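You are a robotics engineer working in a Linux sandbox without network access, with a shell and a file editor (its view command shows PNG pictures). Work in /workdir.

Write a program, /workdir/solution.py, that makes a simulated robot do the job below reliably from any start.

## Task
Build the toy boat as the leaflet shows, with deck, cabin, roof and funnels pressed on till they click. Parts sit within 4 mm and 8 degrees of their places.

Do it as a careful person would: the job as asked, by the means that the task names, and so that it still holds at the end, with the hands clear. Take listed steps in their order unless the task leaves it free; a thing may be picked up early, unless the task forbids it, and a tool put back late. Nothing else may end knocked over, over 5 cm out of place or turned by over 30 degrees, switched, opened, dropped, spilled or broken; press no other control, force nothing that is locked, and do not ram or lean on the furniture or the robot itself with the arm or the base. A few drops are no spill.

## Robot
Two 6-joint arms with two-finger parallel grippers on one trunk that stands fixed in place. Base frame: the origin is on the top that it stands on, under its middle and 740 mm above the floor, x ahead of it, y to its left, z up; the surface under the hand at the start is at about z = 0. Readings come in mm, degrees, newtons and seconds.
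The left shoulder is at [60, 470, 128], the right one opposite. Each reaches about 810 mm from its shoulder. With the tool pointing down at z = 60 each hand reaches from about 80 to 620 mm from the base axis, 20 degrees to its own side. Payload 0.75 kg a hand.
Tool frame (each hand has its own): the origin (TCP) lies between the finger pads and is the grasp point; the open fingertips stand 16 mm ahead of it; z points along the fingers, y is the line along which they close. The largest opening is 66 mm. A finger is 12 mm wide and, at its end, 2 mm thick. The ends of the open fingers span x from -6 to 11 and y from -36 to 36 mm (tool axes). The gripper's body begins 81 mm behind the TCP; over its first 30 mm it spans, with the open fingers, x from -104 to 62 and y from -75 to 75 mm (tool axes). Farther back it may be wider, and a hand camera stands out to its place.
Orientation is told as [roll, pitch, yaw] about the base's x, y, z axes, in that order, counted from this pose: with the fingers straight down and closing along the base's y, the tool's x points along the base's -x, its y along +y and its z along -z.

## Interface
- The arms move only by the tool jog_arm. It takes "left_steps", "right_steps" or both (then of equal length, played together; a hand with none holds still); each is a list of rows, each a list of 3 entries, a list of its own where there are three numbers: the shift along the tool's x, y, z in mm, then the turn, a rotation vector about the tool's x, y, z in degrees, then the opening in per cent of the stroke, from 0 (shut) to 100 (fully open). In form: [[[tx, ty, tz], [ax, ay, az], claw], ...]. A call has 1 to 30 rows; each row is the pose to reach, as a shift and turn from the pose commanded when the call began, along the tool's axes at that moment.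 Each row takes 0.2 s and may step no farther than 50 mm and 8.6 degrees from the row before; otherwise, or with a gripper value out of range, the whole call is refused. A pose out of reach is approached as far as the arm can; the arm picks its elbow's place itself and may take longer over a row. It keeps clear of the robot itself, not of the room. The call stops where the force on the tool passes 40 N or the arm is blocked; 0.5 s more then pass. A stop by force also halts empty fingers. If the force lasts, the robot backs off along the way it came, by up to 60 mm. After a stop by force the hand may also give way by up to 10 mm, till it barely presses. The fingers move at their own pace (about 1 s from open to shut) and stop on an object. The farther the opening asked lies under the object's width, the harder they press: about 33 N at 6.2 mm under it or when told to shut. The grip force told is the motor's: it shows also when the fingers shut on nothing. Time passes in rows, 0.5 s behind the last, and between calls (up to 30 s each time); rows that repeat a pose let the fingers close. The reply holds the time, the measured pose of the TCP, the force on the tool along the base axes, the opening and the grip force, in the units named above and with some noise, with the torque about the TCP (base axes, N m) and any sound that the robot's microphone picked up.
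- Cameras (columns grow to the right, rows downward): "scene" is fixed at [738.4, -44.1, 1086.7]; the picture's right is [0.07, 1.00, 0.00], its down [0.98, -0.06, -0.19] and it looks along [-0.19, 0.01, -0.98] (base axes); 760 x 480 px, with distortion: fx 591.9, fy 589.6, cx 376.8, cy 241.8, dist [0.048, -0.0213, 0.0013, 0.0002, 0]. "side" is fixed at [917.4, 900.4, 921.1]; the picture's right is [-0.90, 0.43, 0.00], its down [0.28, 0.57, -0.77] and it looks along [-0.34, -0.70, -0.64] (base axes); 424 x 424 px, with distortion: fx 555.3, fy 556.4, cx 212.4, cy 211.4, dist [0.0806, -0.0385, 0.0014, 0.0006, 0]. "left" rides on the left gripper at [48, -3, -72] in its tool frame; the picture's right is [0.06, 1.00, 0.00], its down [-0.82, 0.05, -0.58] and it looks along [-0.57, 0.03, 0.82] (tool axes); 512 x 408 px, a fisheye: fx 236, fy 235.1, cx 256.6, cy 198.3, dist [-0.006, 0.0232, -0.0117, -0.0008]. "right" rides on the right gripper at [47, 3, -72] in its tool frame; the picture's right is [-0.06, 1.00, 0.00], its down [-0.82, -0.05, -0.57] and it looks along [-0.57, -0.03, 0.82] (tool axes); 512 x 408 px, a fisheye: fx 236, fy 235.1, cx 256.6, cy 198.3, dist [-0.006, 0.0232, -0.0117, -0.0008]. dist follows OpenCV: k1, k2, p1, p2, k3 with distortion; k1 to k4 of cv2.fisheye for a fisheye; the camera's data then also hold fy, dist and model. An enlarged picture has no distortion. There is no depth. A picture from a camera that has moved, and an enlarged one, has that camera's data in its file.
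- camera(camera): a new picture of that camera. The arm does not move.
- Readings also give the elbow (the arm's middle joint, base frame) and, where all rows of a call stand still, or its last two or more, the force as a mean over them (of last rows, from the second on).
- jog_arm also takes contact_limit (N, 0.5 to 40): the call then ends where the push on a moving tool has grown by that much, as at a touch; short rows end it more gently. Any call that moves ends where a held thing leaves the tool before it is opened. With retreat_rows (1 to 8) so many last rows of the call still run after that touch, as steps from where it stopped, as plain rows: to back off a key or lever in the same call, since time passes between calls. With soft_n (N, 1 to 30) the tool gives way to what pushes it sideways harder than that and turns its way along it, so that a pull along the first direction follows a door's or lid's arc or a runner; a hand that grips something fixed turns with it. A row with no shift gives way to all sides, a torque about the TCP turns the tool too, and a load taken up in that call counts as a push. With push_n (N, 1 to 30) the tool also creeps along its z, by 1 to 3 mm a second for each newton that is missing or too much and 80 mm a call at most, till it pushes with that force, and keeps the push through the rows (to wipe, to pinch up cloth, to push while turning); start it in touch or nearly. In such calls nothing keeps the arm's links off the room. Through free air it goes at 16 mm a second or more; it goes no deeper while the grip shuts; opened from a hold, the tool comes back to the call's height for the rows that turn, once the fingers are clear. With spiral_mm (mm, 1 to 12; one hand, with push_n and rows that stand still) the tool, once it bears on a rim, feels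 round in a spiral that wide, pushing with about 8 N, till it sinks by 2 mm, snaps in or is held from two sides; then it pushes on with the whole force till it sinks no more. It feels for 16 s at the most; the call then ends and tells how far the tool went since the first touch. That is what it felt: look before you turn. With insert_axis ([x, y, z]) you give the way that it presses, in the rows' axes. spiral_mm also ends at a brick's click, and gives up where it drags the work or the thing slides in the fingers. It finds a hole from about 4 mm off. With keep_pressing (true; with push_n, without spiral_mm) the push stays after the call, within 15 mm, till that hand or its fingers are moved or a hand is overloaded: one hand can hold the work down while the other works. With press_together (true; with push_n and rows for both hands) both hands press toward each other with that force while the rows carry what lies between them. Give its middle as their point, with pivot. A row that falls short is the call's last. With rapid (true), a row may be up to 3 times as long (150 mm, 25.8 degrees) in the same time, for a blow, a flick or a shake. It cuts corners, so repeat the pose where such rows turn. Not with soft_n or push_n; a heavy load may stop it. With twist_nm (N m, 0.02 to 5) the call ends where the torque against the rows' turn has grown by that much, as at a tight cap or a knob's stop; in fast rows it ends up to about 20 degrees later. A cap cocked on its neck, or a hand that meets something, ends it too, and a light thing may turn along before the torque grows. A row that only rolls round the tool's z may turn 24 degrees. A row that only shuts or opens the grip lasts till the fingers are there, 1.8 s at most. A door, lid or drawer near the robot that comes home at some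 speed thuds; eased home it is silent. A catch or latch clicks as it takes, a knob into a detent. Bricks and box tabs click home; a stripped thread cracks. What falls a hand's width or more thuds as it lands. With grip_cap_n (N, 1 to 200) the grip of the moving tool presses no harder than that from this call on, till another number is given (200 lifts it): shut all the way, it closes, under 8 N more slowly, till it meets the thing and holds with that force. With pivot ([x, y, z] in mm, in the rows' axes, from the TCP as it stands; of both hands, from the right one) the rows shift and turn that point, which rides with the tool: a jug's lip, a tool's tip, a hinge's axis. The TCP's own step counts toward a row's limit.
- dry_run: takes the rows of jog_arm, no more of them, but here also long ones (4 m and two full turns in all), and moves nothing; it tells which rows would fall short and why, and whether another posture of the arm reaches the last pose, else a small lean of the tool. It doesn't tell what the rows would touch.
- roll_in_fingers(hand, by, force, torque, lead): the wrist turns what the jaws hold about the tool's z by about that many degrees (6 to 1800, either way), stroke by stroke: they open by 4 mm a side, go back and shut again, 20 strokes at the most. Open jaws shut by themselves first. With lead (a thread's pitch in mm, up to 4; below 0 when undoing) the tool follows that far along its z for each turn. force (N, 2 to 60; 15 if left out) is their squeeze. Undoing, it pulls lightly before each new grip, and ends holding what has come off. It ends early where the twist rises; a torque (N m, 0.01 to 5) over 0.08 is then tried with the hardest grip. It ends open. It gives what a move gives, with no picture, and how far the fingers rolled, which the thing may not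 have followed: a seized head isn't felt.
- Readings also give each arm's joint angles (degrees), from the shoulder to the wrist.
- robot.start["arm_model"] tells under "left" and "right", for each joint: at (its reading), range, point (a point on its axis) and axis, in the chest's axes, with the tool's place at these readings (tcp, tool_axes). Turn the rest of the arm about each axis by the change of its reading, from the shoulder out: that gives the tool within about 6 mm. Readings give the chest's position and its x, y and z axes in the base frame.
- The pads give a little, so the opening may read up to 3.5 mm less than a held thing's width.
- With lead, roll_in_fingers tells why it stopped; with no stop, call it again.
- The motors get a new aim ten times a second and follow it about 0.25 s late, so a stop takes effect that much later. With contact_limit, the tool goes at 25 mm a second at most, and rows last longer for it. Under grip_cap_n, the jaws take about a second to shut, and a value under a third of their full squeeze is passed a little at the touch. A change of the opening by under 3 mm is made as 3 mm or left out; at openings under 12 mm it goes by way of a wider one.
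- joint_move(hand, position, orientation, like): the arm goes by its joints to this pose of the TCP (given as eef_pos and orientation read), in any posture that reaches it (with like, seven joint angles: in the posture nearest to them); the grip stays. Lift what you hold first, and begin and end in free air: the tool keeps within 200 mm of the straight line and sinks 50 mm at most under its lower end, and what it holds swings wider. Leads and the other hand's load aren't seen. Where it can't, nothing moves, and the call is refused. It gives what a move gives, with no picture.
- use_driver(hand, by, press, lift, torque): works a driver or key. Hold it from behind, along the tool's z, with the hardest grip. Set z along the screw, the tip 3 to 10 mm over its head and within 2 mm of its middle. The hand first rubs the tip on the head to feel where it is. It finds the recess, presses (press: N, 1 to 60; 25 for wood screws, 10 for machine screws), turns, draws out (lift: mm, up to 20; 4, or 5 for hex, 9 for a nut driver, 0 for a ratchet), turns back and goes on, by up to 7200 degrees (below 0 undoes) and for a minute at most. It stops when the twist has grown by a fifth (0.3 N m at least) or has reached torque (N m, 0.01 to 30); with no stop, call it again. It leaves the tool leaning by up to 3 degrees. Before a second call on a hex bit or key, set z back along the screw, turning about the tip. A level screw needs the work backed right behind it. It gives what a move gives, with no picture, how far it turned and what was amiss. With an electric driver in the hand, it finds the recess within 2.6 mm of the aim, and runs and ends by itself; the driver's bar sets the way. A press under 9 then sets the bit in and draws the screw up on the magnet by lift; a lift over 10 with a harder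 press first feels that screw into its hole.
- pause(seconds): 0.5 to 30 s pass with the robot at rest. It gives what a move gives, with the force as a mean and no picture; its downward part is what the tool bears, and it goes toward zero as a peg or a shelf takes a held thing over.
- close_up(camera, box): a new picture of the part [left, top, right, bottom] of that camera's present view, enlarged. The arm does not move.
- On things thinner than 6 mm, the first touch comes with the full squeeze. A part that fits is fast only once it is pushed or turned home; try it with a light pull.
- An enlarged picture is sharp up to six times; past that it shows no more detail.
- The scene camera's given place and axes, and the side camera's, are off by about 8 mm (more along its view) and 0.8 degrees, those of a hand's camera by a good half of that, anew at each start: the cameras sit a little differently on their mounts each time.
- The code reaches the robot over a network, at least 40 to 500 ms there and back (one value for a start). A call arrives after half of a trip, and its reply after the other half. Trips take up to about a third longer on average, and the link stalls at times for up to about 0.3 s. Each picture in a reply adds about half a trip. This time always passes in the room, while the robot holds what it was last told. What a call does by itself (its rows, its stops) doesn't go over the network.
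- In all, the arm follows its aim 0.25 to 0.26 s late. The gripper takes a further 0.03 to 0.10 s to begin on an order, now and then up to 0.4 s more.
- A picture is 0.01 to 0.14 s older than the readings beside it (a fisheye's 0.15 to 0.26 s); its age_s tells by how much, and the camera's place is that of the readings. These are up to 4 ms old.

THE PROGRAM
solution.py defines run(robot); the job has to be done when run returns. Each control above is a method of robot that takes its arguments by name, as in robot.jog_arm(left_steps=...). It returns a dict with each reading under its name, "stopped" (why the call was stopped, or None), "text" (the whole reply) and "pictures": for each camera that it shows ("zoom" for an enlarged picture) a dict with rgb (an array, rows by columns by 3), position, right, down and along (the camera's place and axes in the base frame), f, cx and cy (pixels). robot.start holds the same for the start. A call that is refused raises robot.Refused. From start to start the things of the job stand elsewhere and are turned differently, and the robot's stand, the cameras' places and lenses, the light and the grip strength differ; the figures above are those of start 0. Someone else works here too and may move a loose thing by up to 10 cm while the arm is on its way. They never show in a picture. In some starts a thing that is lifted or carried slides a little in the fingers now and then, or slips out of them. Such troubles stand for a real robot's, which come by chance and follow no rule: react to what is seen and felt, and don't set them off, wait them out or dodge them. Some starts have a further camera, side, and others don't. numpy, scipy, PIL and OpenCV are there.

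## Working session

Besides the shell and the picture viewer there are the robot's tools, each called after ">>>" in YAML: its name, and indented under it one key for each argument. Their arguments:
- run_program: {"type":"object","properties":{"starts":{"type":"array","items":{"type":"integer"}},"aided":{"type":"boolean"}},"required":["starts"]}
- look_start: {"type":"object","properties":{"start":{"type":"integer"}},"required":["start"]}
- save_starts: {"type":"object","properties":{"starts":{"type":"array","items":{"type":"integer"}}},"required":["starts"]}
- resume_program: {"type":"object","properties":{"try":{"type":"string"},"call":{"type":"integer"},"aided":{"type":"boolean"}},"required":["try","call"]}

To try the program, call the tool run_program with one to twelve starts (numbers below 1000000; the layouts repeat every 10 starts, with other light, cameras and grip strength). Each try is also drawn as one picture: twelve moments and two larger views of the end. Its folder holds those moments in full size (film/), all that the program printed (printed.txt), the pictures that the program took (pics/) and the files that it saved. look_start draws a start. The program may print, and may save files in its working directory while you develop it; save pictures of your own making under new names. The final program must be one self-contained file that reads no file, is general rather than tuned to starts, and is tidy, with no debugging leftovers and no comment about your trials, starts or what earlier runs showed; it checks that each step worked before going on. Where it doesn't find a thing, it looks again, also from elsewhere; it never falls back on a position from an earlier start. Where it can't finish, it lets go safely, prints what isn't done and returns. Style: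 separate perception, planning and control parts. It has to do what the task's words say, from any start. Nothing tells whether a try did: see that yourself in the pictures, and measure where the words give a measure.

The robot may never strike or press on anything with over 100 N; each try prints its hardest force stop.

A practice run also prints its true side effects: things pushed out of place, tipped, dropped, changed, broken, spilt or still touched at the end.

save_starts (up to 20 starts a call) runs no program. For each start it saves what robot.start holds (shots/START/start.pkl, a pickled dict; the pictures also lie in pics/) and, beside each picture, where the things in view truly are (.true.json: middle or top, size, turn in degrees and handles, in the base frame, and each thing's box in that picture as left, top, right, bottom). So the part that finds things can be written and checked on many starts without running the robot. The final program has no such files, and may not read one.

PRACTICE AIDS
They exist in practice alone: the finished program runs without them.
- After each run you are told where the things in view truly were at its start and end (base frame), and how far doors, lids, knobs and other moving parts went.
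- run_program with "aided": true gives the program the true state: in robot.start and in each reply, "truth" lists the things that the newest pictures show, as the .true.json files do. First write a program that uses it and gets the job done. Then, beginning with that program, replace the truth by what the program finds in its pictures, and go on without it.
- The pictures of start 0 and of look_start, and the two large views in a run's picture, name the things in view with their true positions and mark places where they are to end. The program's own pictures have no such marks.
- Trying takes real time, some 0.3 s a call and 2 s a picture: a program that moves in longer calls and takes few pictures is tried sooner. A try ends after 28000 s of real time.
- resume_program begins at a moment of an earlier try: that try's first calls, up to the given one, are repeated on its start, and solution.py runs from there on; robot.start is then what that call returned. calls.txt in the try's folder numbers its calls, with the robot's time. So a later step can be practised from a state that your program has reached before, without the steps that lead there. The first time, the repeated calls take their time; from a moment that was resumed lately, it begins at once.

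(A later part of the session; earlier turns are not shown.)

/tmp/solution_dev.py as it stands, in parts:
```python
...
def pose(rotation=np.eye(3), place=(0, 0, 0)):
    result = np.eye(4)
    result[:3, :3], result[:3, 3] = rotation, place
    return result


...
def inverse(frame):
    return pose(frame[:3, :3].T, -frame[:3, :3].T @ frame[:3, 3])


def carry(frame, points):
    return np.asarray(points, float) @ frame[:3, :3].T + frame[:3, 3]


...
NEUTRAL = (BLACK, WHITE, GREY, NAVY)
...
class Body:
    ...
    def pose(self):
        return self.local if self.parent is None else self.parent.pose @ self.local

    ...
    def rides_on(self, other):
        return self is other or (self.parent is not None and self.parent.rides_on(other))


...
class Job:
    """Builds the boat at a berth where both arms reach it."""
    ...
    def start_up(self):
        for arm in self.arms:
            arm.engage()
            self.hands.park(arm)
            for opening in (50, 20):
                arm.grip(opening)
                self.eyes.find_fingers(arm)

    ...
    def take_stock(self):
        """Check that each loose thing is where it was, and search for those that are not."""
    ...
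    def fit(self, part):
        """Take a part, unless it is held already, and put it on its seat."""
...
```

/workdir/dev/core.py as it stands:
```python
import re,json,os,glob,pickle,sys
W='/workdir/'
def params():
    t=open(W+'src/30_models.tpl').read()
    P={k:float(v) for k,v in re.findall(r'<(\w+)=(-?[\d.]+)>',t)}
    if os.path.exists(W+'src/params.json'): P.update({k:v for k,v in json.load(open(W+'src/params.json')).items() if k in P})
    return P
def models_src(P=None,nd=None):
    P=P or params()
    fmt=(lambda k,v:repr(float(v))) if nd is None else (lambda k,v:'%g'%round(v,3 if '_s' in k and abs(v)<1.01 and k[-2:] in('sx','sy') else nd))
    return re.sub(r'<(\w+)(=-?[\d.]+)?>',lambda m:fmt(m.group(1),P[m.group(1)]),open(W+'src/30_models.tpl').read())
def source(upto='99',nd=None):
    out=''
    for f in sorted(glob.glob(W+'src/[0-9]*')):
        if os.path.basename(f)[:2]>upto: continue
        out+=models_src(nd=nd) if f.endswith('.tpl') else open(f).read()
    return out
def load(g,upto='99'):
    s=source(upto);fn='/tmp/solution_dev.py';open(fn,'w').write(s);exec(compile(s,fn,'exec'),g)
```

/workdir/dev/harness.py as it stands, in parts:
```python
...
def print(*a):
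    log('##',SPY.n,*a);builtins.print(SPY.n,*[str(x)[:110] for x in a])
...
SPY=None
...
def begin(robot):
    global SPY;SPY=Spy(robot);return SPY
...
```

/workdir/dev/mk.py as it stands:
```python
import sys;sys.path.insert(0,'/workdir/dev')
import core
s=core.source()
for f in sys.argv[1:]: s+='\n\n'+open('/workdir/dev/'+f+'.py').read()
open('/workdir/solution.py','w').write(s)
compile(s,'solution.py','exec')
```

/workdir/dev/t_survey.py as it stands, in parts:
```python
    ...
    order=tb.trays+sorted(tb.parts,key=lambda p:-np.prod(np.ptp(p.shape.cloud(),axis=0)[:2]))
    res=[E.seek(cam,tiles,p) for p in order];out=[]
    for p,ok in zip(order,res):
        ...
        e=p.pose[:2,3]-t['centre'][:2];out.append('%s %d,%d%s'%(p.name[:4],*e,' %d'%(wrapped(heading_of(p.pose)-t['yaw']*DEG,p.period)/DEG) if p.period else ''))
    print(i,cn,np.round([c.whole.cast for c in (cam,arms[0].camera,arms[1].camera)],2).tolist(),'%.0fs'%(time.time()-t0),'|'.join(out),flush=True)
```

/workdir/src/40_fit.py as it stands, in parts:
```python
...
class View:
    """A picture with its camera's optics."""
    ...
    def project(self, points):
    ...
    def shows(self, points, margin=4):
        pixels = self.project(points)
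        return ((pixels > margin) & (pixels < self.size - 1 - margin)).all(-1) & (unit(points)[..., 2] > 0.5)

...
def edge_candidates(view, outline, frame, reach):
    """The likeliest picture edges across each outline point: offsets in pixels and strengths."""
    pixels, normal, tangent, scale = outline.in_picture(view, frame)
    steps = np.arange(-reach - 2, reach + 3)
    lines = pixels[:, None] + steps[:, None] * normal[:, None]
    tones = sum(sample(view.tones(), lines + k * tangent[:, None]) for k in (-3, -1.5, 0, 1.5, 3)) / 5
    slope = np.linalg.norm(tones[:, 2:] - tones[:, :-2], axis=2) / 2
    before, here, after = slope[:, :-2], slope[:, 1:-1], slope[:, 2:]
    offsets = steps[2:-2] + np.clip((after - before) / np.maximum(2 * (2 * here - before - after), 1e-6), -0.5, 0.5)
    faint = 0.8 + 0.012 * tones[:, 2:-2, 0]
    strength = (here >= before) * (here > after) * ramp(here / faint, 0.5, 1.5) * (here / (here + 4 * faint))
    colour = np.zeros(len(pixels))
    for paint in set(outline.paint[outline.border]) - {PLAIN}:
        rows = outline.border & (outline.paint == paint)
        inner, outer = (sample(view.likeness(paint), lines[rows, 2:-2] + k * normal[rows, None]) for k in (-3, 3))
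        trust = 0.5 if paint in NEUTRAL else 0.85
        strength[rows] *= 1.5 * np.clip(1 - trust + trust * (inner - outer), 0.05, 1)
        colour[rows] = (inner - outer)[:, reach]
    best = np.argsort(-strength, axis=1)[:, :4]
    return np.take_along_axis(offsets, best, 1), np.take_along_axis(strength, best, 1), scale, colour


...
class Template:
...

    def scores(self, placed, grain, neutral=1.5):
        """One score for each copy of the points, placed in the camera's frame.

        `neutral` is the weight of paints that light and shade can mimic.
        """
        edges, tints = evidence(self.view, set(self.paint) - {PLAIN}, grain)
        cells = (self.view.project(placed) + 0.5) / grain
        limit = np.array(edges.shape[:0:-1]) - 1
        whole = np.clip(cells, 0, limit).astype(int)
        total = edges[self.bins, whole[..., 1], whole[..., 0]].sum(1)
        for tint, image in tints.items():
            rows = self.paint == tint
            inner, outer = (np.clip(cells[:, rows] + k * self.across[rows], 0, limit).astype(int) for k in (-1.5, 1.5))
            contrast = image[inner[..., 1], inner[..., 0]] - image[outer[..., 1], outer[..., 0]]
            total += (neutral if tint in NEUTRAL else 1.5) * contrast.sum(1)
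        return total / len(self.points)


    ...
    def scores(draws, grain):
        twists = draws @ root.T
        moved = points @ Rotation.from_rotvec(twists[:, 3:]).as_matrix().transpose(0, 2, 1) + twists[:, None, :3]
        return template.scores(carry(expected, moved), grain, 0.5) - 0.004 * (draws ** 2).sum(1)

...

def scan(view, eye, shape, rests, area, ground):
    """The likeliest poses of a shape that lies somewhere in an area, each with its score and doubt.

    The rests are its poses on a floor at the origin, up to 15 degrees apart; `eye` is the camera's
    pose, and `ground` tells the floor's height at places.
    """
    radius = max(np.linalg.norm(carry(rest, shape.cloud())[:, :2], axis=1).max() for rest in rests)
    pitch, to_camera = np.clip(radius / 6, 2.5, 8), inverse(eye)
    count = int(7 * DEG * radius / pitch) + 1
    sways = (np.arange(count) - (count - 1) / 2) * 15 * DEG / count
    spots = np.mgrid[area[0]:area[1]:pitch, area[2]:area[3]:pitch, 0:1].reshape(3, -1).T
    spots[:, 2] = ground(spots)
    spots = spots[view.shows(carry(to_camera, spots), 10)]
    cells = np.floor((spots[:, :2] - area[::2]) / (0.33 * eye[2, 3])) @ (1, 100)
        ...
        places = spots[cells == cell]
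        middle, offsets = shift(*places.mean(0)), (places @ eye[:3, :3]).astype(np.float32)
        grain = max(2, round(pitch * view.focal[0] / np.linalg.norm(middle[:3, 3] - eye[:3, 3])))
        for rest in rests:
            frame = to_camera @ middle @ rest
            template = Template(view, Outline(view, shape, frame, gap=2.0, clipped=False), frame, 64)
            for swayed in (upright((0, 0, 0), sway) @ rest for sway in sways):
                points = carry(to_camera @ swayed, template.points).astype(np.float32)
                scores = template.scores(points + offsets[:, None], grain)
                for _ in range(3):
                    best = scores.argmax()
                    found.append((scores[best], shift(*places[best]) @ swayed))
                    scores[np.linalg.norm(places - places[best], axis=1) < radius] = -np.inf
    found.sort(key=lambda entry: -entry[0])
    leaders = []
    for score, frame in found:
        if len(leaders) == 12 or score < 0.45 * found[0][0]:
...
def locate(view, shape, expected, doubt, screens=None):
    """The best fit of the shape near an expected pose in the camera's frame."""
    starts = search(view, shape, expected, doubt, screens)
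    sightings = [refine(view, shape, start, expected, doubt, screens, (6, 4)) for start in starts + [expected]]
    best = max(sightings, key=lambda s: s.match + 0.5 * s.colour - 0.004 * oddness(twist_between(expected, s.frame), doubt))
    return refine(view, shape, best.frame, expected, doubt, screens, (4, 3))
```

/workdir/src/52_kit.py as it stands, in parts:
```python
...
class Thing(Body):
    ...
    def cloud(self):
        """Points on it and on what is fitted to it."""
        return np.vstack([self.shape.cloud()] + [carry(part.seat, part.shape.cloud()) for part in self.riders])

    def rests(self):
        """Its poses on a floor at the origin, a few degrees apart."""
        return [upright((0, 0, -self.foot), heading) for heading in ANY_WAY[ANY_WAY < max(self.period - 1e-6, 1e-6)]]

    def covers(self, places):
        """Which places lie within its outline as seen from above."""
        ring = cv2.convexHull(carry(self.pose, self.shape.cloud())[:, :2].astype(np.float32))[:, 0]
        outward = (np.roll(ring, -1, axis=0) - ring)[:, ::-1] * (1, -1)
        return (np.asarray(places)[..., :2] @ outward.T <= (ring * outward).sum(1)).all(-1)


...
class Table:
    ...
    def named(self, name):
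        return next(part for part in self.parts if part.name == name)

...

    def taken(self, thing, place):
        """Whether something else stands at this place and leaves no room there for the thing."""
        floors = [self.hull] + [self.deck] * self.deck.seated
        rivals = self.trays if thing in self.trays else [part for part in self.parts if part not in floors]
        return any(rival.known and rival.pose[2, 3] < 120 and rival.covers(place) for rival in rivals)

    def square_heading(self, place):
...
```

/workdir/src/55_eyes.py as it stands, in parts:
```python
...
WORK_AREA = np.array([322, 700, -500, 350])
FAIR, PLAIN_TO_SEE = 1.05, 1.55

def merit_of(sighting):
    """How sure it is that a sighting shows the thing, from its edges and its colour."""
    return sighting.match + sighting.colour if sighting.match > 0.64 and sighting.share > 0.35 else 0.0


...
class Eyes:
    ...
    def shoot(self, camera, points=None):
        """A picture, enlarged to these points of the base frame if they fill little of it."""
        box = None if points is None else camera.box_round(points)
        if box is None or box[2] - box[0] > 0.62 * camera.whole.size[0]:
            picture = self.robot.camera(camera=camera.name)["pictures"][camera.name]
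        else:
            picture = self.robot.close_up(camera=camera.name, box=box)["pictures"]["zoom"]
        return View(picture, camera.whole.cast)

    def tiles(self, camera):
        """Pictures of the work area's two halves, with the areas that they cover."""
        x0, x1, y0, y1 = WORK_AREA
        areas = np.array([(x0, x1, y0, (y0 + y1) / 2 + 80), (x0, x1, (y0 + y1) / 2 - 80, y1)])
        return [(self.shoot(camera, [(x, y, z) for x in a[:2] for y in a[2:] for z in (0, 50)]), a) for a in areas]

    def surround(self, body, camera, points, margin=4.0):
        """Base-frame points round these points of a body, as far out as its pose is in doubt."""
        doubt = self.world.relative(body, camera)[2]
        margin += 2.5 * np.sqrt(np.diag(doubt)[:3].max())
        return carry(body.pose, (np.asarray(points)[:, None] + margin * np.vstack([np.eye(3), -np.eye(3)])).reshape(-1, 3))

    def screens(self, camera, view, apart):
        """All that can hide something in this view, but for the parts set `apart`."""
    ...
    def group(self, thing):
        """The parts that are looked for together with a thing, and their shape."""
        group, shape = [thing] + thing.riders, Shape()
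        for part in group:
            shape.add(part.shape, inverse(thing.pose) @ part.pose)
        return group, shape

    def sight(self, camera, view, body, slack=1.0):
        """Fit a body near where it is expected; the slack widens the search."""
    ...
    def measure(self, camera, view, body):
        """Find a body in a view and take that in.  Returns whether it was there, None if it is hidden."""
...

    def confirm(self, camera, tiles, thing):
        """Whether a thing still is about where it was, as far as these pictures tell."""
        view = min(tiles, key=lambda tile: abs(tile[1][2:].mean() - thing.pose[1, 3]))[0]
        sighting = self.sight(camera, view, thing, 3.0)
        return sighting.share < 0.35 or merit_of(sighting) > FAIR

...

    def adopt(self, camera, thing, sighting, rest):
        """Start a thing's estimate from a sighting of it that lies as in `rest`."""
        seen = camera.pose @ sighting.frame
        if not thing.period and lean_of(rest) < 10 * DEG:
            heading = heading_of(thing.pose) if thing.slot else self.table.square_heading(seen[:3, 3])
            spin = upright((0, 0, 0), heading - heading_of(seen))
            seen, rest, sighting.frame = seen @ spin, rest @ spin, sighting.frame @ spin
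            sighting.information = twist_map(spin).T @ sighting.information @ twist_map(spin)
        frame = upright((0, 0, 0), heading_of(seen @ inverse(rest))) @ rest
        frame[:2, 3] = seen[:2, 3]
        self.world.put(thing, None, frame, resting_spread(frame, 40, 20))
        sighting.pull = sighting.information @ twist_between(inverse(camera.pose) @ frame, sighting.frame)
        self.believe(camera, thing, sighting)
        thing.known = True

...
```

View /tmp/m.png

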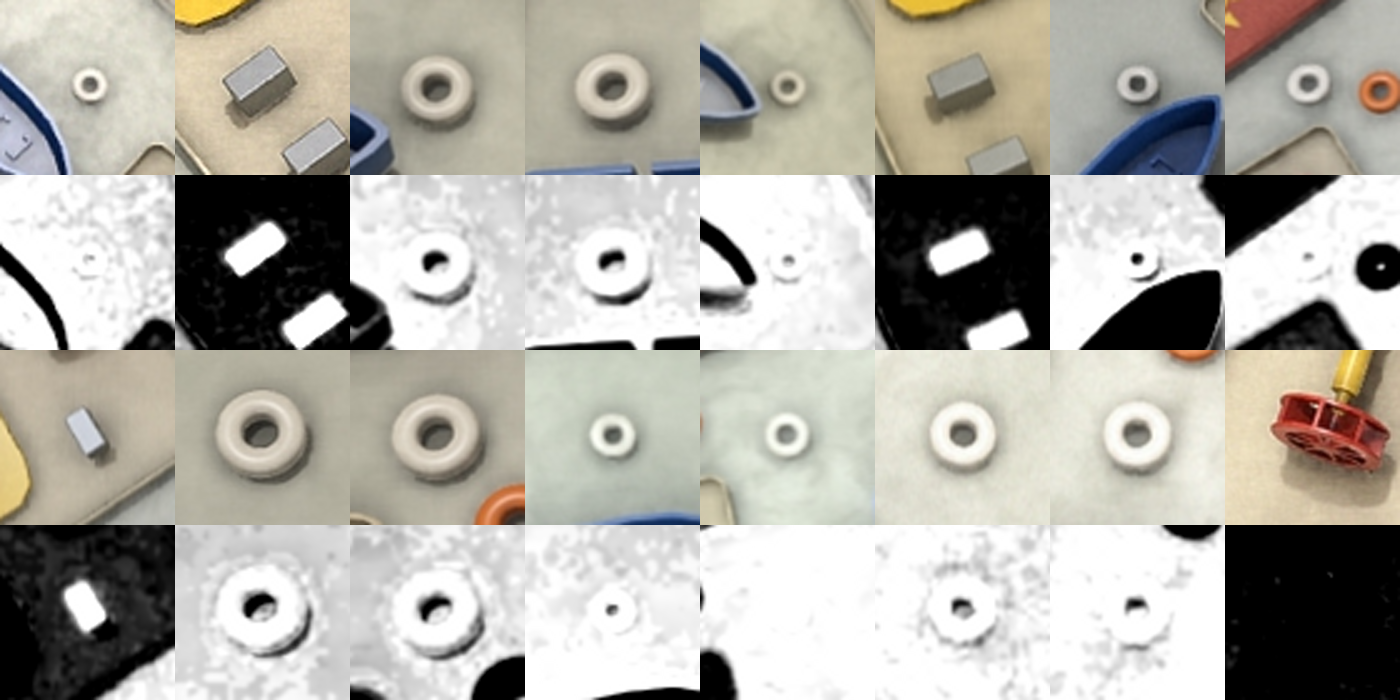

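```bash
cd /workdir && cp -r src /tmp/src_019 && python - <<'E'
import re
def sub(f,a,b):
    s=open(f).read();assert s.count(a)==1,(f,a,s.count(a));open(f,'w').write(s.replace(a,b))
f='src/40_fit.py'
sub(f,'''def scan(view, eye, shape, rests, area, ground):
    """The likeliest poses of a shape that lies somewhere in an area, each with its score and doubt.

    The rests are its poses on a floor at the origin, up to 15 degrees apart; `eye` is the camera's
    pose, and `ground` tells the floor's height at places.
    """''','''def scan(view, eye, shape, rests, area, ground, neutral):
    """The likeliest poses of a shape that lies somewhere in an area, each with its score and doubt.

    The rests are its poses on a floor at the origin, up to 15 degrees apart; `eye` is the camera's
    pose, and `ground` tells the floor's height at places, or NaN where there is no room.
    """''')
sub(f,"scores = template.scores(points + offsets[:, None], grain)","scores = template.scores(points + offsets[:, None], grain, neutral)")
sub(f,"def scores(self, placed, grain, neutral=1.5):","def scores(self, placed, grain, neutral):")
sub(f,'''        trust = 0.5 if paint in NEUTRAL else 0.85
        strength[rows] *= 1.5 * np.clip(1 - trust + trust * (inner - outer), 0.05, 1)
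''','''        trust, least = (0.5, 0.3) if paint in NEUTRAL else (0.85, 0.05)
        strength[rows] *= 1.5 * np.clip(1 - trust + trust * (inner - outer), least, 1)
''')
f='src/52_kit.py'
sub(f,'''    def taken(self, thing, place):
        """Whether something else stands at this place and leaves no room there for the thing."""
        floors = [self.hull] + [self.deck] * self.deck.seated
        rivals = self.trays if thing in self.trays else [part for part in self.parts if part not in floors]
        return any(rival.known and rival.pose[2, 3] < 120 and rival.covers(place) for rival in rivals)
''','''    def rivals(self, thing):
        """The known things that leave no room for this one where they are."""
        floors = [self.hull] + [self.deck] * self.deck.seated
        rivals = self.trays if thing in self.trays else [part for part in self.parts if part not in floors]
        return [rival for rival in rivals if rival.known and not rival.rides_on(thing)]
''')
f='src/55_eyes.py'
s=open(f).read()
a=s.index('    def confirm(');b=s.index('    def adopt(')
s=s[:a]+'''    def close_view(self, camera, frame, thing):
        """An enlarged picture of a thing that may be at this pose."""
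        return self.shoot(camera, carry(frame, thing.cloud()[::7, None] + 14 * AROUND).reshape(-1, 3))

    def confirm(self, camera, tiles, thing):
        """Whether a thing still is about where it was; where the tiles leave a doubt, a close view decides."""
        view = min(tiles, key=lambda tile: abs(tile[1][2:].mean() - thing.pose[1, 3]))[0]
        sighting = self.sight(camera, view, thing, 3.0)
        if sighting.share < 0.35 or merit_of(sighting) > FAIR:
            return True
        return self.sight(camera, self.close_view(camera, thing.pose, thing), thing, 3.0).match > CLOSE_MATCH

    def room_for(self, camera, view, thing):
        """A function that tells the floor's height at places, or NaN where the view shows another thing."""
        frame, taken = inverse(camera.pose), np.zeros(view.size[::-1], np.uint8)
        for rival in self.table.rivals(thing):
            points = carry(frame @ rival.pose, rival.shape.cloud())
            if view.shows(points).any():
                cv2.fillConvexPoly(taken, cv2.convexHull(view.project(points[view.shows(points)]).astype(np.int32)), 1)

        def ground(places):
            height = self.table.ground(places) * (thing not in self.table.trays)
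            pixels = view.project(carry(frame, np.c_[places[:, :2], height + 5]))
            columns, rows = np.clip(pixels, 0, view.size - 1).astype(int).T
            return np.where(taken[rows, columns], np.nan, height)
        return ground

    def candidates(self, camera, tiles, thing, neutral):
        """Fits of a thing at the likeliest places in these pictures, each with its rest and doubt."""
        eye, (group, shape) = camera.pose, self.group(thing)
        options = [(*option, view) for view, area in tiles for option in
                   scan(view, eye, shape, thing.rests(), area, self.room_for(camera, view, thing), neutral)]
        for _, frame, doubt, view in sorted(options, key=lambda option: -option[0])[:8]:
            yield locate(view, shape, inverse(eye) @ frame, doubt, self.screens(camera, view, group)), frame, doubt

    def seek(self, camera, tiles, thing):
        """Look for a thing all over these pictures, by its colour and then by its edges alone."""
        thing.known, (group, shape) = False, self.group(thing)
        for neutral in (1.5, 0.0):
            doubtful = []
            for sighting, frame, doubt in self.candidates(camera, tiles, thing, neutral):
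                if merit_of(sighting) > PLAIN_TO_SEE:
                    return self.adopt(camera, thing, sighting, frame)
                doubtful += [(sighting, frame, doubt)] * (sighting.match > 0.5 and sighting.share > 0.5)
            for rough, frame, doubt in sorted(doubtful, key=lambda fit: -fit[0].match - neutral * fit[0].colour)[:3]:
                view = self.close_view(camera, camera.pose @ rough.frame, thing)
                sighting = locate(view, shape, rough.frame, doubt, self.screens(camera, view, group))
                if sighting.match > CLOSE_MATCH:
                    return self.adopt(camera, thing, sighting, frame)

'''+s[b:]
s=s.replace("FAIR, PLAIN_TO_SEE = 1.05, 1.55","AROUND = np.vstack([np.eye(3), -np.eye(3)])\nFAIR, PLAIN_TO_SEE, CLOSE_MATCH = 1.05, 1.55, 0.65")
s=s.replace("margin * np.vstack([np.eye(3), -np.eye(3)])","margin * AROUND").replace("> 0.62 * camera.whole.size[0]","> (0.62 if camera.arm else 0.9) * camera.whole.size[0]")
open(f,'w').write(s)
E
cat > dev/x_close.py <<'E'
def run(robot):
    r=begin(robot);J=Job(r);J.start_up();J.take_stock();out=[]
    pics=[];old=View.__init__
    def init(self,p,*a): pics.append(p);old(self,p,*a)
    View.__init__=init
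    for cam in J.eyes.fixed:
        if cam.name=='side':
            t=J.eyes.tiles(cam)
            for v,a in t:
                for th in (J.table.hull,J.table.deck,J.table.named('roof')): J.eyes.measure(cam,v,th)
        for th in J.table.parts:
            if th.known and th.name not in('fore weight',):
                J.eyes.close_view(cam,th.pose,th);out.append((cam.name,th.name,pics[-1],cam.whole.cast,cam.pose,th.pose))
    pickle.dump(out,open('close.pkl','wb'));print('missing',[p.name for p in J.table.parts if not p.known],SPY.n)
E
python dev/mk.py harness x_close
```

```text
(no output)
```

>>> run_program:
  starts: [23,26,29,31]

```text
start 23: the program crashed; ended at 23 s after 15 calls; force stops 0; side effects: none; picture: runs/023_start23/film.png
truly, at the start (base frame, mm): boat hull middle [481.0, -47.0, 20.0], turned 89.0 degrees; ballast weight middle [611.0, -302.0, 15.0], turned 174.0 degrees; ballast weight middle [617.0, -252.0, 15.0], turned 174.0 degrees; paddle wheel axle middle [495.0, -260.0, 31.0], turned 174.0 degrees; boat mast middle [429.0, 258.0, 51.0], turned 92.0 degrees; toy captain middle [484.0, 261.0, 25.0], turned 92.0 degrees; orange lifebuoy middle [547.0, 255.0, 9.0], turned 92.0 degrees; white lifebuoy middle [611.0, 258.0, 9.0], turned 92.0 degrees; boat deck middle [513.0, -369.0, 22.0], turned 174.0 degrees; boat cabin middle [609.0, 151.0, 24.0], turned 92.0 degrees; cabin roof middle [529.0, 147.0, 15.0], turned 92.0 degrees; boat funnel middle [435.0, 118.0, 22.0], turned 92.0 degrees; boat funnel middle [432.0, 176.0, 22.0], turned 92.0 degrees; boat leaflet middle [198.0, 119.0, 133.0], turned 89.0 degrees; cabin parts tray middle [522.0, 192.0, 9.0], turned 92.0 degrees; small red t-shirt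 middle [204.0, -254.0, 11.0], its own corners (two of the hem, then the upper outer ends) [[95.0, -281.0, 12.0], [95.0, -207.0, 8.0], [174.0, -188.0, 9.0], [176.0, -319.0, 11.0]], the middle of its top edge [92.0, -259.0, 8.0], 27% lying open
truly, at the end (base frame, mm): boat hull middle [481.0, -47.0, 20.0], turned 89.0 degrees; ballast weight middle [611.0, -302.0, 15.0], turned 174.0 degrees; ballast weight middle [617.0, -252.0, 15.0], turned 174.0 degrees; paddle wheel axle middle [495.0, -260.0, 31.0], turned 174.0 degrees; boat mast middle [429.0, 258.0, 51.0], turned 92.0 degrees; toy captain middle [484.0, 261.0, 25.0], turned 92.0 degrees; orange lifebuoy middle [547.0, 255.0, 9.0], turned 92.0 degrees; white lifebuoy middle [611.0, 258.0, 9.0], turned 92.0 degrees; boat deck middle [513.0, -369.0, 22.0], turned 174.0 degrees; boat cabin middle [609.0, 151.0, 24.0], turned 92.0 degrees; cabin roof middle [529.0, 147.0, 15.0], turned 92.0 degrees; boat funnel middle [435.0, 118.0, 22.0], turned 92.0 degrees; boat funnel middle [432.0, 176.0, 22.0], turned 92.0 degrees; deck parts tray middle [524.0, -318.0, 7.0], turned 84.0 degrees; small red t-shirt middle [204.0, -254.0, 11.0], its own corners (two of the hem, then the upper outer ends) [[95.0, -281.0, 12.0], [95.0, -207.0, 8.0], [174.0, -188.0, 9.0], [176.0, -319.0, 11.0]], the middle of its top edge [92.0, -259.0, 8.0], 27% lying open; cabin parts tray middle [522.0, 192.0, 9.0], turned 92.0 degrees
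Traceback (most recent call last):
  File "solution.py", line 2095, in run
    r=begin(robot);J=Job(r);J.start_up();J.take_stock();out=[]
                                         ~~~~~~~~~~~~^^
  File "solution.py", line 1915, in take_stock
    eyes.seek(camera, tiles, thing)
    ~~~~~~~~~^^^^^^^^^^^^^^^^^^^^^^
  File "solution.py", line 1244, in seek
    doubtful += [(sighting, frame, doubt)] * (sighting.match > 0.5 and sighting.share > 0.5)
                ~~~~~~~~~~~~~~~~~~~~~~~~~~~^~~~~~~~~~~~~~~~~~~~~~~~~~~~~~~~~~~~~~~~~~~~~~~~~
TypeError: can't multiply sequence by non-int of type 'numpy.bool'

start 26: the program crashed; ended at 18 s after 15 calls; force stops 0; side effects: none; picture: runs/023_start26/film.png
truly, at the start (base frame, mm): boat hull middle [463.0, -84.0, 20.0], turned 120.0 degrees; ballast weight middle [596.0, -336.0, 15.0], turned 172.0 degrees; ballast weight middle [603.0, -286.0, 15.0], turned 172.0 degrees; paddle wheel axle middle [481.0, -291.0, 31.0], turned 172.0 degrees; boat mast middle [424.0, 268.0, 51.0], turned 94.0 degrees; toy captain middle [478.0, 272.0, 25.0], turned 94.0 degrees; orange lifebuoy middle [542.0, 268.0, 9.0], turned 94.0 degrees; white lifebuoy middle [606.0, 272.0, 9.0], turned 94.0 degrees; boat deck middle [496.0, -401.0, 22.0], turned 172.0 degrees; boat cabin middle [606.0, 165.0, 24.0], turned 94.0 degrees; cabin roof middle [526.0, 160.0, 15.0], turned 94.0 degrees; boat funnel middle [433.0, 129.0, 22.0], turned 94.0 degrees; boat funnel middle [429.0, 187.0, 22.0], turned 94.0 degrees; boat leaflet middle [190.0, 73.0, 133.0], turned 83.0 degrees; cabin parts tray middle [518.0, 204.0, 9.0], turned 94.0 degrees; small red t-shirt middle [204.0, -254.0, 11.0], its own corners (two of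 the hem, then the upper outer ends) [[95.0, -281.0, 12.0], [95.0, -207.0, 8.0], [174.0, -188.0, 9.0], [176.0, -319.0, 11.0]], the middle of its top edge [92.0, -259.0, 8.0], 27% lying open
truly, at the end (base frame, mm): boat hull middle [463.0, -84.0, 20.0], turned 120.0 degrees; ballast weight middle [596.0, -336.0, 15.0], turned 172.0 degrees; ballast weight middle [603.0, -286.0, 15.0], turned 172.0 degrees; paddle wheel axle middle [481.0, -291.0, 31.0], turned 172.0 degrees; boat mast middle [424.0, 268.0, 51.0], turned 94.0 degrees; toy captain middle [478.0, 272.0, 25.0], turned 94.0 degrees; orange lifebuoy middle [542.0, 268.0, 9.0], turned 94.0 degrees; white lifebuoy middle [606.0, 272.0, 9.0], turned 94.0 degrees; boat deck middle [496.0, -401.0, 22.0], turned 172.0 degrees; boat cabin middle [606.0, 165.0, 24.0], turned 94.0 degrees; cabin roof middle [526.0, 160.0, 15.0], turned 94.0 degrees; boat funnel middle [433.0, 129.0, 22.0], turned 94.0 degrees; boat funnel middle [429.0, 187.0, 22.0], turned 94.0 degrees; deck parts tray middle [508.0, -350.0, 7.0], turned 82.0 degrees; small red t-shirt middle [204.0, -254.0, 11.0], its own corners (two of the hem, then the upper outer ends) [[95.0, -281.0, 12.0], [95.0, -207.0, 8.0], [174.0, -188.0, 9.0], [176.0, -319.0, 11.0]], the middle of its top edge [92.0, -259.0, 8.0], 27% lying open; cabin parts tray middle [518.0, 204.0, 9.0], turned 94.0 degrees
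Traceback (most recent call last):
  File "solution.py", line 2095, in run
    r=begin(robot);J=Job(r);J.start_up();J.take_stock();out=[]
                                         ~~~~~~~~~~~~^^
  File "solution.py", line 1915, in take_stock
    eyes.seek(camera, tiles, thing)
    ~~~~~~~~~^^^^^^^^^^^^^^^^^^^^^^
  File "solution.py", line 1244, in seek
    doubtful += [(sighting, frame, doubt)] * (sighting.match > 0.5 and sighting.share > 0.5)
                ~~~~~~~~~~~~~~~~~~~~~~~~~~~^~~~~~~~~~~~~~~~~~~~~~~~~~~~~~~~~~~~~~~~~~~~~~~~~
TypeError: can't multiply sequence by non-int of type 'numpy.bool'

start 29: the program crashed; ended at 17 s after 15 calls; force stops 0; side effects: none; picture: runs/023_start29/film.png
truly, at the start (base frame, mm): boat hull middle [484.0, -39.0, 20.0], turned 85.0 degrees; ballast weight middle [612.0, -339.0, 15.0], turned 175.0 degrees; ballast weight middle [616.0, -289.0, 15.0], turned 175.0 degrees; paddle wheel axle middle [495.0, -300.0, 31.0], turned 175.0 degrees; boat mast middle [395.0, 268.0, 51.0], turned 94.0 degrees; toy captain middle [450.0, 271.0, 25.0], turned 94.0 degrees; orange lifebuoy middle [513.0, 267.0, 9.0], turned 94.0 degrees; white lifebuoy middle [577.0, 272.0, 9.0], turned 94.0 degrees; boat deck middle [516.0, -409.0, 22.0], turned 175.0 degrees; boat cabin middle [577.0, 164.0, 24.0], turned 94.0 degrees; cabin roof middle [497.0, 159.0, 15.0], turned 94.0 degrees; boat funnel middle [404.0, 128.0, 22.0], turned 94.0 degrees; boat funnel middle [400.0, 186.0, 22.0], turned 94.0 degrees; boat leaflet middle [196.0, 136.0, 133.0], turned 88.0 degrees; cabin parts tray middle [489.0, 204.0, 9.0], turned 94.0 degrees; small red t-shirt middle [204.0, -254.0, 11.0], its own corners (two of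 the hem, then the upper outer ends) [[95.0, -281.0, 12.0], [95.0, -207.0, 8.0], [174.0, -188.0, 9.0], [176.0, -319.0, 11.0]], the middle of its top edge [92.0, -259.0, 8.0], 27% lying open
truly, at the end (base frame, mm): boat hull middle [484.0, -39.0, 20.0], turned 85.0 degrees; ballast weight middle [612.0, -339.0, 15.0], turned 175.0 degrees; ballast weight middle [616.0, -289.0, 15.0], turned 175.0 degrees; paddle wheel axle middle [495.0, -300.0, 31.0], turned 175.0 degrees; boat mast middle [395.0, 268.0, 51.0], turned 94.0 degrees; toy captain middle [450.0, 271.0, 25.0], turned 94.0 degrees; orange lifebuoy middle [513.0, 267.0, 9.0], turned 94.0 degrees; white lifebuoy middle [577.0, 272.0, 9.0], turned 94.0 degrees; boat deck middle [516.0, -409.0, 22.0], turned 175.0 degrees; boat cabin middle [577.0, 164.0, 24.0], turned 94.0 degrees; cabin roof middle [497.0, 159.0, 15.0], turned 94.0 degrees; boat funnel middle [404.0, 128.0, 22.0], turned 94.0 degrees; boat funnel middle [400.0, 186.0, 22.0], turned 94.0 degrees; deck parts tray middle [525.0, -358.0, 7.0], turned 85.0 degrees; small red t-shirt middle [204.0, -254.0, 11.0], its own corners (two of the hem, then the upper outer ends) [[95.0, -281.0, 12.0], [95.0, -207.0, 8.0], [174.0, -188.0, 9.0], [176.0, -319.0, 11.0]], the middle of its top edge [92.0, -259.0, 8.0], 27% lying open; cabin parts tray middle [489.0, 204.0, 9.0], turned 94.0 degrees
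Traceback (most recent call last):
  File "solution.py", line 2095, in run
    r=begin(robot);J=Job(r);J.start_up();J.take_stock();out=[]
                                         ~~~~~~~~~~~~^^
  File "solution.py", line 1915, in take_stock
    eyes.seek(camera, tiles, thing)
    ~~~~~~~~~^^^^^^^^^^^^^^^^^^^^^^
  File "solution.py", line 1244, in seek
    doubtful += [(sighting, frame, doubt)] * (sighting.match > 0.5 and sighting.share > 0.5)
                ~~~~~~~~~~~~~~~~~~~~~~~~~~~^~~~~~~~~~~~~~~~~~~~~~~~~~~~~~~~~~~~~~~~~~~~~~~~~
TypeError: can't multiply sequence by non-int of type 'numpy.bool'

start 31: the program crashed; ended at 20 s after 15 calls; force stops 0; side effects: none; picture: runs/023_start31/film.png
truly, at the start (base frame, mm): boat hull middle [479.0, -74.0, 20.0], turned 115.0 degrees; ballast weight middle [602.0, -302.0, 15.0], turned -170.0 degrees; ballast weight middle [594.0, -252.0, 15.0], turned -170.0 degrees; paddle wheel axle middle [479.0, -294.0, 31.0], turned -170.0 degrees; boat mast middle [397.0, 260.0, 51.0], turned 95.0 degrees; toy captain middle [452.0, 265.0, 25.0], turned 95.0 degrees; orange lifebuoy middle [515.0, 262.0, 9.0], turned 95.0 degrees; white lifebuoy middle [579.0, 267.0, 9.0], turned 95.0 degrees; boat deck middle [527.0, -394.0, 22.0], turned -170.0 degrees; boat cabin middle [581.0, 160.0, 24.0], turned 95.0 degrees; cabin roof middle [501.0, 154.0, 15.0], turned 95.0 degrees; boat funnel middle [408.0, 121.0, 22.0], turned 95.0 degrees; boat funnel middle [404.0, 179.0, 22.0], turned 95.0 degrees; boat leaflet middle [193.0, 72.0, 133.0], turned 89.0 degrees; small red t-shirt middle [204.0, -254.0, 11.0], its own corners (two of the hem, then the upper outer ends) [[95.0, -281.0, 12.0], [95.0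, -207.0, 8.0], [174.0, -188.0, 9.0], [176.0, -319.0, 11.0]], the middle of its top edge [92.0, -259.0, 8.0], 27% lying open; cabin parts tray middle [492.0, 198.0, 9.0], turned 95.0 degrees
truly, at the end (base frame, mm): boat hull middle [479.0, -74.0, 20.0], turned 115.0 degrees; ballast weight middle [602.0, -302.0, 15.0], turned -170.0 degrees; ballast weight middle [594.0, -252.0, 15.0], turned -170.0 degrees; paddle wheel axle middle [479.0, -294.0, 31.0], turned -170.0 degrees; boat mast middle [397.0, 260.0, 51.0], turned 95.0 degrees; toy captain middle [452.0, 265.0, 25.0], turned 95.0 degrees; orange lifebuoy middle [515.0, 262.0, 9.0], turned 95.0 degrees; white lifebuoy middle [579.0, 267.0, 9.0], turned 95.0 degrees; boat deck middle [527.0, -394.0, 22.0], turned -170.0 degrees; boat cabin middle [581.0, 160.0, 24.0], turned 95.0 degrees; cabin roof middle [501.0, 154.0, 15.0], turned 95.0 degrees; boat funnel middle [408.0, 121.0, 22.0], turned 95.0 degrees; boat funnel middle [404.0, 179.0, 22.0], turned 95.0 degrees; deck parts tray middle [523.0, -342.0, 7.0], turned 100.0 degrees; small red t-shirt middle [204.0, -254.0, 11.0], its own corners (two of the hem, then the upper outer ends) [[95.0, -281.0, 12.0], [95.0, -207.0, 8.0], [174.0, -188.0, 9.0], [176.0, -319.0, 11.0]], the middle of its top edge [92.0, -259.0, 8.0], 27% lying open; cabin parts tray middle [492.0, 198.0, 9.0], turned 95.0 degrees
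Traceback (most recent call last):
  File "solution.py", line 2095, in run
    r=begin(robot);J=Job(r);J.start_up();J.take_stock();out=[]
                                         ~~~~~~~~~~~~^^
  File "solution.py", line 1915, in take_stock
    eyes.seek(camera, tiles, thing)
    ~~~~~~~~~^^^^^^^^^^^^^^^^^^^^^^
  File "solution.py", line 1244, in seek
    doubtful += [(sighting, frame, doubt)] * (sighting.match > 0.5 and sighting.share > 0.5)
                ~~~~~~~~~~~~~~~~~~~~~~~~~~~^~~~~~~~~~~~~~~~~~~~~~~~~~~~~~~~~~~~~~~~~~~~~~~~~
TypeError: can't multiply sequence by non-int of type 'numpy.bool'
```

```bash
cd /workdir && python - <<'E'
def sub(f,a,b):
    s=open(f).read();assert s.count(a)==1,(f,a,s.count(a));open(f,'w').write(s.replace(a,b))
sub('src/55_eyes.py','''                doubtful += [(sighting, frame, doubt)] * (sighting.match > 0.5 and sighting.share > 0.5)
''','''                if sighting.match > 0.5 and sighting.share > 0.5:
                    doubtful.append((sighting, frame, doubt))
''')
sub('dev/t_survey.py',"    order=","    shots=[]\n    def cv(c,frame,thing): shots.append(thing.name[:5]);return min(tiles,key=lambda t:abs(t[1][2:].mean()-frame[1,3]))[0]\n    E.close_view=cv\n    order=")
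sub('dev/t_survey.py',"res=[E.seek(cam,tiles,p) for p in order]","res=[E.seek(cam,tiles,p) or p.known for p in order]")
sub('dev/t_survey.py',"np.round([c.whole.cast for c in (cam,arms[0].camera,arms[1].camera)],2).tolist()","shots")
E
(python dev/t_survey.py 0,1,2,3,4,5 scene,side > /tmp/a.txt 2>&1 & python dev/t_survey.py 6,7,8,9,11,16 scene,side > /tmp/b.txt 2>&1; wait); cat /tmp/a.txt /tmp/b.txt | cut -c1-330
```

```text
0 scene ['tray', 'tray', 'cabin', 'mast', 'capta'] 42s tray 5,-1 0|tray 11,-1 0|hull 7,-1 0|deck 3,-2 0|axle 4,0 0|roof 10,-1 0|cabi 11,-2 0|oran 11,-1|whit 11,-1|aft  5,-1 -1|fore 4,-2 1|aft  10,0|fore 9,0|mast 11,0|capt 11,0
0 side ['tray', 'tray', 'cabin', 'orang', 'fore ', 'capta'] 29s tray 4,1 0|tray 5,1 0|hull 3,0 0|deck 2,-9 0|axle 3,-1 0|roof 2,0 0|cabi 3,0 0|oran 2,0|whit 2,0|aft  4,1 -3|fore 4,0 -2|aft  3,0|fore 21,28|mast 3,0|capt 2,0
1 scene ['tray', 'tray', 'hull', 'cabin', 'mast', 'capta'] 31s tray -21,17 0|tray -21,12 0|hull -21,12 0|deck -22,12 0|axle -21,13 0|roof -22,11 0|cabi -21,11 0|oran -22,12|whit -22,12|aft  -21,14 0|fore -21,13 0|aft  -22,12|fore -22,12|mast -22,12|capt -22,12
1 side ['tray', 'tray', 'cabin', 'orang', 'white', 'white', 'capta'] 27s tray 7,2 -1|tray 1,3 -1|hull 2,0 0|deck -1,-10 0|axle 0,-2 0|roof 3,0 0|cabi 3,0 -1|oran 5,0|whit 12,-534|aft  0,-2 -6|fore 0,0 -5|aft  5,1|fore 4,0|mast 6,2|capt 5,1
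2 scene ['tray', 'tray', 'cabin', 'capta'] 26s tray 0,16 0|tray -6,13 1|hull -2,12 0|deck 0,13 0|axle -1,13 0|roof -6,13 1|cabi -5,13 1|oran -8,13|whit -8,15|aft  0,16 1|fore 0,16 1|aft  -5,11|fore -7,12|mast -7,11|capt -7,13
2 side ['tray', 'tray', 'cabin', 'orang', 'aft f', 'fore ', 'mast', 'capta'] 26s tray 12,-3 0|tray 13,-4 0|hull 11,-5 0|deck 11,-11 0|axle 11,-7 0|roof 9,-6 1|cabi 9,-4 1|oran 8,-7|whit 8,-7|aft  12,-5 -3|fore 12,-4 -4|aft  77,87|fore 11,-5|mast 9,-5|capt -45,-83
3 scene ['tray', 'tray', 'hull', 'cabin', 'capta'] 39s tray 0,4 0|tray -1,5 0|hull -1,5 0|deck -2,2 0|axle -2,4 0|roof -1,4 0|cabi 0,4 0|oran -1,4|whit -1,4|aft  -2,4 0|fore -2,5 0|aft  0,5|fore 0,5|mast -1,4|capt -1,4
3 side ['tray', 'tray', 'cabin', 'capta'] 22s tray 0,0 0|tray 1,-5 0|hull -1,0 0|deck -4,5 0|axle -2,3 0|roof -2,-1 0|cabi -1,-3 1|oran -1,-3|whit -1,-5|aft  -2,2 0|fore -2,1 -2|aft  0,-1|fore 0,0|mast 0,-4|capt -1,-3
4 scene ['tray', 'tray', 'cabin'] 25s tray -4,10 0|tray -6,7 0|hull -4,7 0|deck -7,6 0|axle -5,7 0|roof -6,6 0|cabi -6,7 0|oran -6,7|whit -6,8|aft  -5,8 -1|fore -5,8 0|aft  -7,7|fore -6,7|mast -6,6|capt -6,7
4 side ['tray', 'tray', 'cabin', 'orang', 'aft f', 'fore ', 'mast', 'capta'] 25s tray 3,9 0|tray 3,7 0|hull 2,5 0|deck 0,2 0|axle 2,5 0|roof 2,5 0|cabi 2,6 0|oran 2,4|whit 1,4|aft  2,7 0|fore 2,7 0|aft  3,6|fore 3,6|mast 3,6|capt 2,6
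5 scene ['tray', 'tray', 'cabin', 'aft f', 'fore ', 'mast', 'capta'] 26s tray 14,7 0|tray 10,8 0|hull 12,8 0|deck 9,3 0|axle 9,6 0|roof 12,7 0|cabi 13,7 0|oran 13,6|whit 13,6|aft  10,5 1|fore 11,6 0|aft  14,8|fore 14,9|mast 12,8|capt 12,8
5 side ['tray', 'tray', 'deck', 'cabin', 'capta'] 19s tray -11,0 0|tray -11,-2 0|hull -11,0 0|deck -13,1 0|axle -12,1 0|roof -12,0 0|cabi -11,-1 0|oran -12,0|whit -12,0|aft  -11,0 -1|fore -11,1 0|aft  -12,1|fore -12,0|mast -12,0|capt -12,0
6 scene ['tray', 'tray', 'cabin', 'capta'] 42s tray -4,13 0|tray -4,14 0|hull -5,12 0|deck -7,12 0|axle -6,12 0|roof -5,12 0|cabi -4,11 0|oran -5,13|whit -5,14|aft  -6,12 1|fore -6,13 1|aft  -5,12|fore -5,12|mast -4,12|capt -4,13
6 side ['tray', 'tray', 'cabin', 'aft f', 'fore ', 'fore ', 'capta'] 28s tray 5,15 0|tray 8,22 0|hull 4,17 0|deck 3,15 0|axle 4,17 0|roof 4,14 0|cabi 5,14 0|oran 5,14|whit 5,14|aft  4,19 -1|fore 4,18 -1|aft  5,15|fore 5,15|mast 3,15|capt 5,15
7 scene ['tray', 'tray', 'capta'] 28s tray -15,5 0|tray -12,0 0|hull -14,1 0|deck -17,3 0|axle -17,3 0|roof -13,1 0|cabi -13,0 1|oran -12,1|whit -12,1|aft  -17,2 0|fore -17,3 0|aft  -12,2|fore -12,2|mast -11,1|capt -12,1
7 side ['tray', 'tray', 'cabin', 'capta'] 25s tray 0,-11 0|tray -3,-27 0|hull -4,-14 0|deck -6,-6 0|axle -5,-8 0|roof -5,-18 1|cabi -5,-19 2|oran -5,-20|whit -6,-22|aft  -3,-8 0|fore -4,-9 -2|aft  -4,-18|fore -4,-17|mast -2,-24|capt -4,-21
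8 scene ['tray', 'tray', 'cabin'] 30s tray 0,-8 0|tray 0,-10 0|hull 0,-10 0|deck -2,-11 0|axle -1,-9 0|roof -3,-10 0|cabi -2,-9 0|oran -3,-10|whit -3,-9|aft  0,-9 0|fore -1,-9 0|aft  -1,-10|fore -2,-10|mast -2,-11|capt -3,-10
8 side ['tray', 'tray', 'cabin', 'aft f', 'fore ', 'mast', 'capta'] 26s tray -5,4 0|tray -1,12 0|hull -4,5 0|deck -5,3 0|axle -4,6 1|roof -6,2 0|cabi -5,4 0|oran -7,1|whit -7,1|aft  -4,10 0|fore -4,10 0|aft  -5,3|fore -5,2|mast -6,2|capt -7,2
9 scene ['tray', 'tray', 'cabin', 'capta'] 39s tray 0,15 0|tray -2,11 0|hull -2,11 0|deck -2,11 0|axle -1,12 0|roof -2,11 0|cabi -2,11 0|oran -3,12|whit -3,12|aft  -1,13 1|fore -1,12 1|aft  -2,11|fore -2,11|mast -3,10|capt -3,11
9 side ['tray', 'tray', 'cabin', 'capta'] 18s tray 3,3 0|tray 3,6 0|hull 0,3 0|deck -2,-2 0|axle 0,2 0|roof 1,2 0|cabi 0,2 0|oran 0,2|whit 0,0|aft  0,3 -4|fore 1,3 -4|aft  1,3|fore 0,2|mast 0,2|capt 0,2
11 scene ['tray', 'tray', 'cabin', 'mast', 'capta'] 28s tray -4,-11 0|tray 4,-7 0|hull 0,-11 1|deck 2,-12 0|axle 2,-11 1|roof -4,-13 0|cabi -4,-11 0|oran -6,-13|whit -6,-11|aft  2,-8 0|fore 1,-8 0|aft  -4,-14|fore -3,-13|mast -5,-14|capt -6,-14
11 side ['tray', 'tray', 'cabin', 'orang', 'fore ', 'capta'] 21s tray 5,1 0|tray 7,2 0|hull 4,0 0|deck 4,-7 0|axle 4,-1 0|roof 3,-2 0|cabi 3,0 0|oran 7,5|whit 1,-3|aft  5,0 1|fore 5,1 -3|aft  4,-1|fore 25,25|mast 4,0|capt 3,-1
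16 scene ['tray', 'tray', 'cabin', 'mast', 'capta'] 27s tray 2,-2 0|tray -1,-3 0|hull 0,-2 0|deck -3,-5 0|axle -2,-3 0|roof 1,-3 0|cabi 1,-4 0|oran 2,-3|whit 2,-3|aft  -1,-4 -1|fore -1,-3 0|aft  1,-2|fore 1,-3|mast 1,-2|capt 2,-3
16 side ['tray', 'tray', 'cabin', 'capta'] 21s tray 1,-8 0|tray 0,-12 0|hull 0,-9 0|deck -2,-5 0|axle -2,-6 0|roof -1,-9 0|cabi -1,-9 0|oran -1,-9|whit -2,-10|aft  0,-7 -1|fore -1,-7 -1|aft  -1,-9|fore -1,-9|mast 0,-11|capt 0,-10
```

```bash
cd /workdir && python dev/mk.py harness x_close; ls shots/*/pics/*side.png | tr '\n' ' '; ls runs/019_start*/pics/000_side.png 2>/dev/null
```

```text
shots/0/pics/000_side.png shots/1/pics/000_side.png shots/10/pics/000_side.png shots/11/pics/000_side.png shots/12/pics/000_side.png shots/13/pics/000_side.png shots/14/pics/000_side.png shots/15/pics/000_side.png shots/16/pics/000_side.png shots/17/pics/000_side.png shots/18/pics/000_side.png shots/19/pics/000_side.png shots/2/pics/000_side.png shots/3/pics/000_side.png shots/4/pics/000_side.png shots/5/pics/000_side.png shots/6/pics/000_side.png shots/7/pics/000_side.png shots/8/pics/000_side.png shots/9/pics/000_side.png runs/019_start23/pics/000_side.png
runs/019_start25/pics/000_side.png
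runs/019_start26/pics/000_side.png
runs/019_start27/pics/000_side.png
runs/019_start28/pics/000_side.png
runs/019_start29/pics/000_side.png
runs/019_start31/pics/000_side.png
runs/019_start32/pics/000_side.png
```

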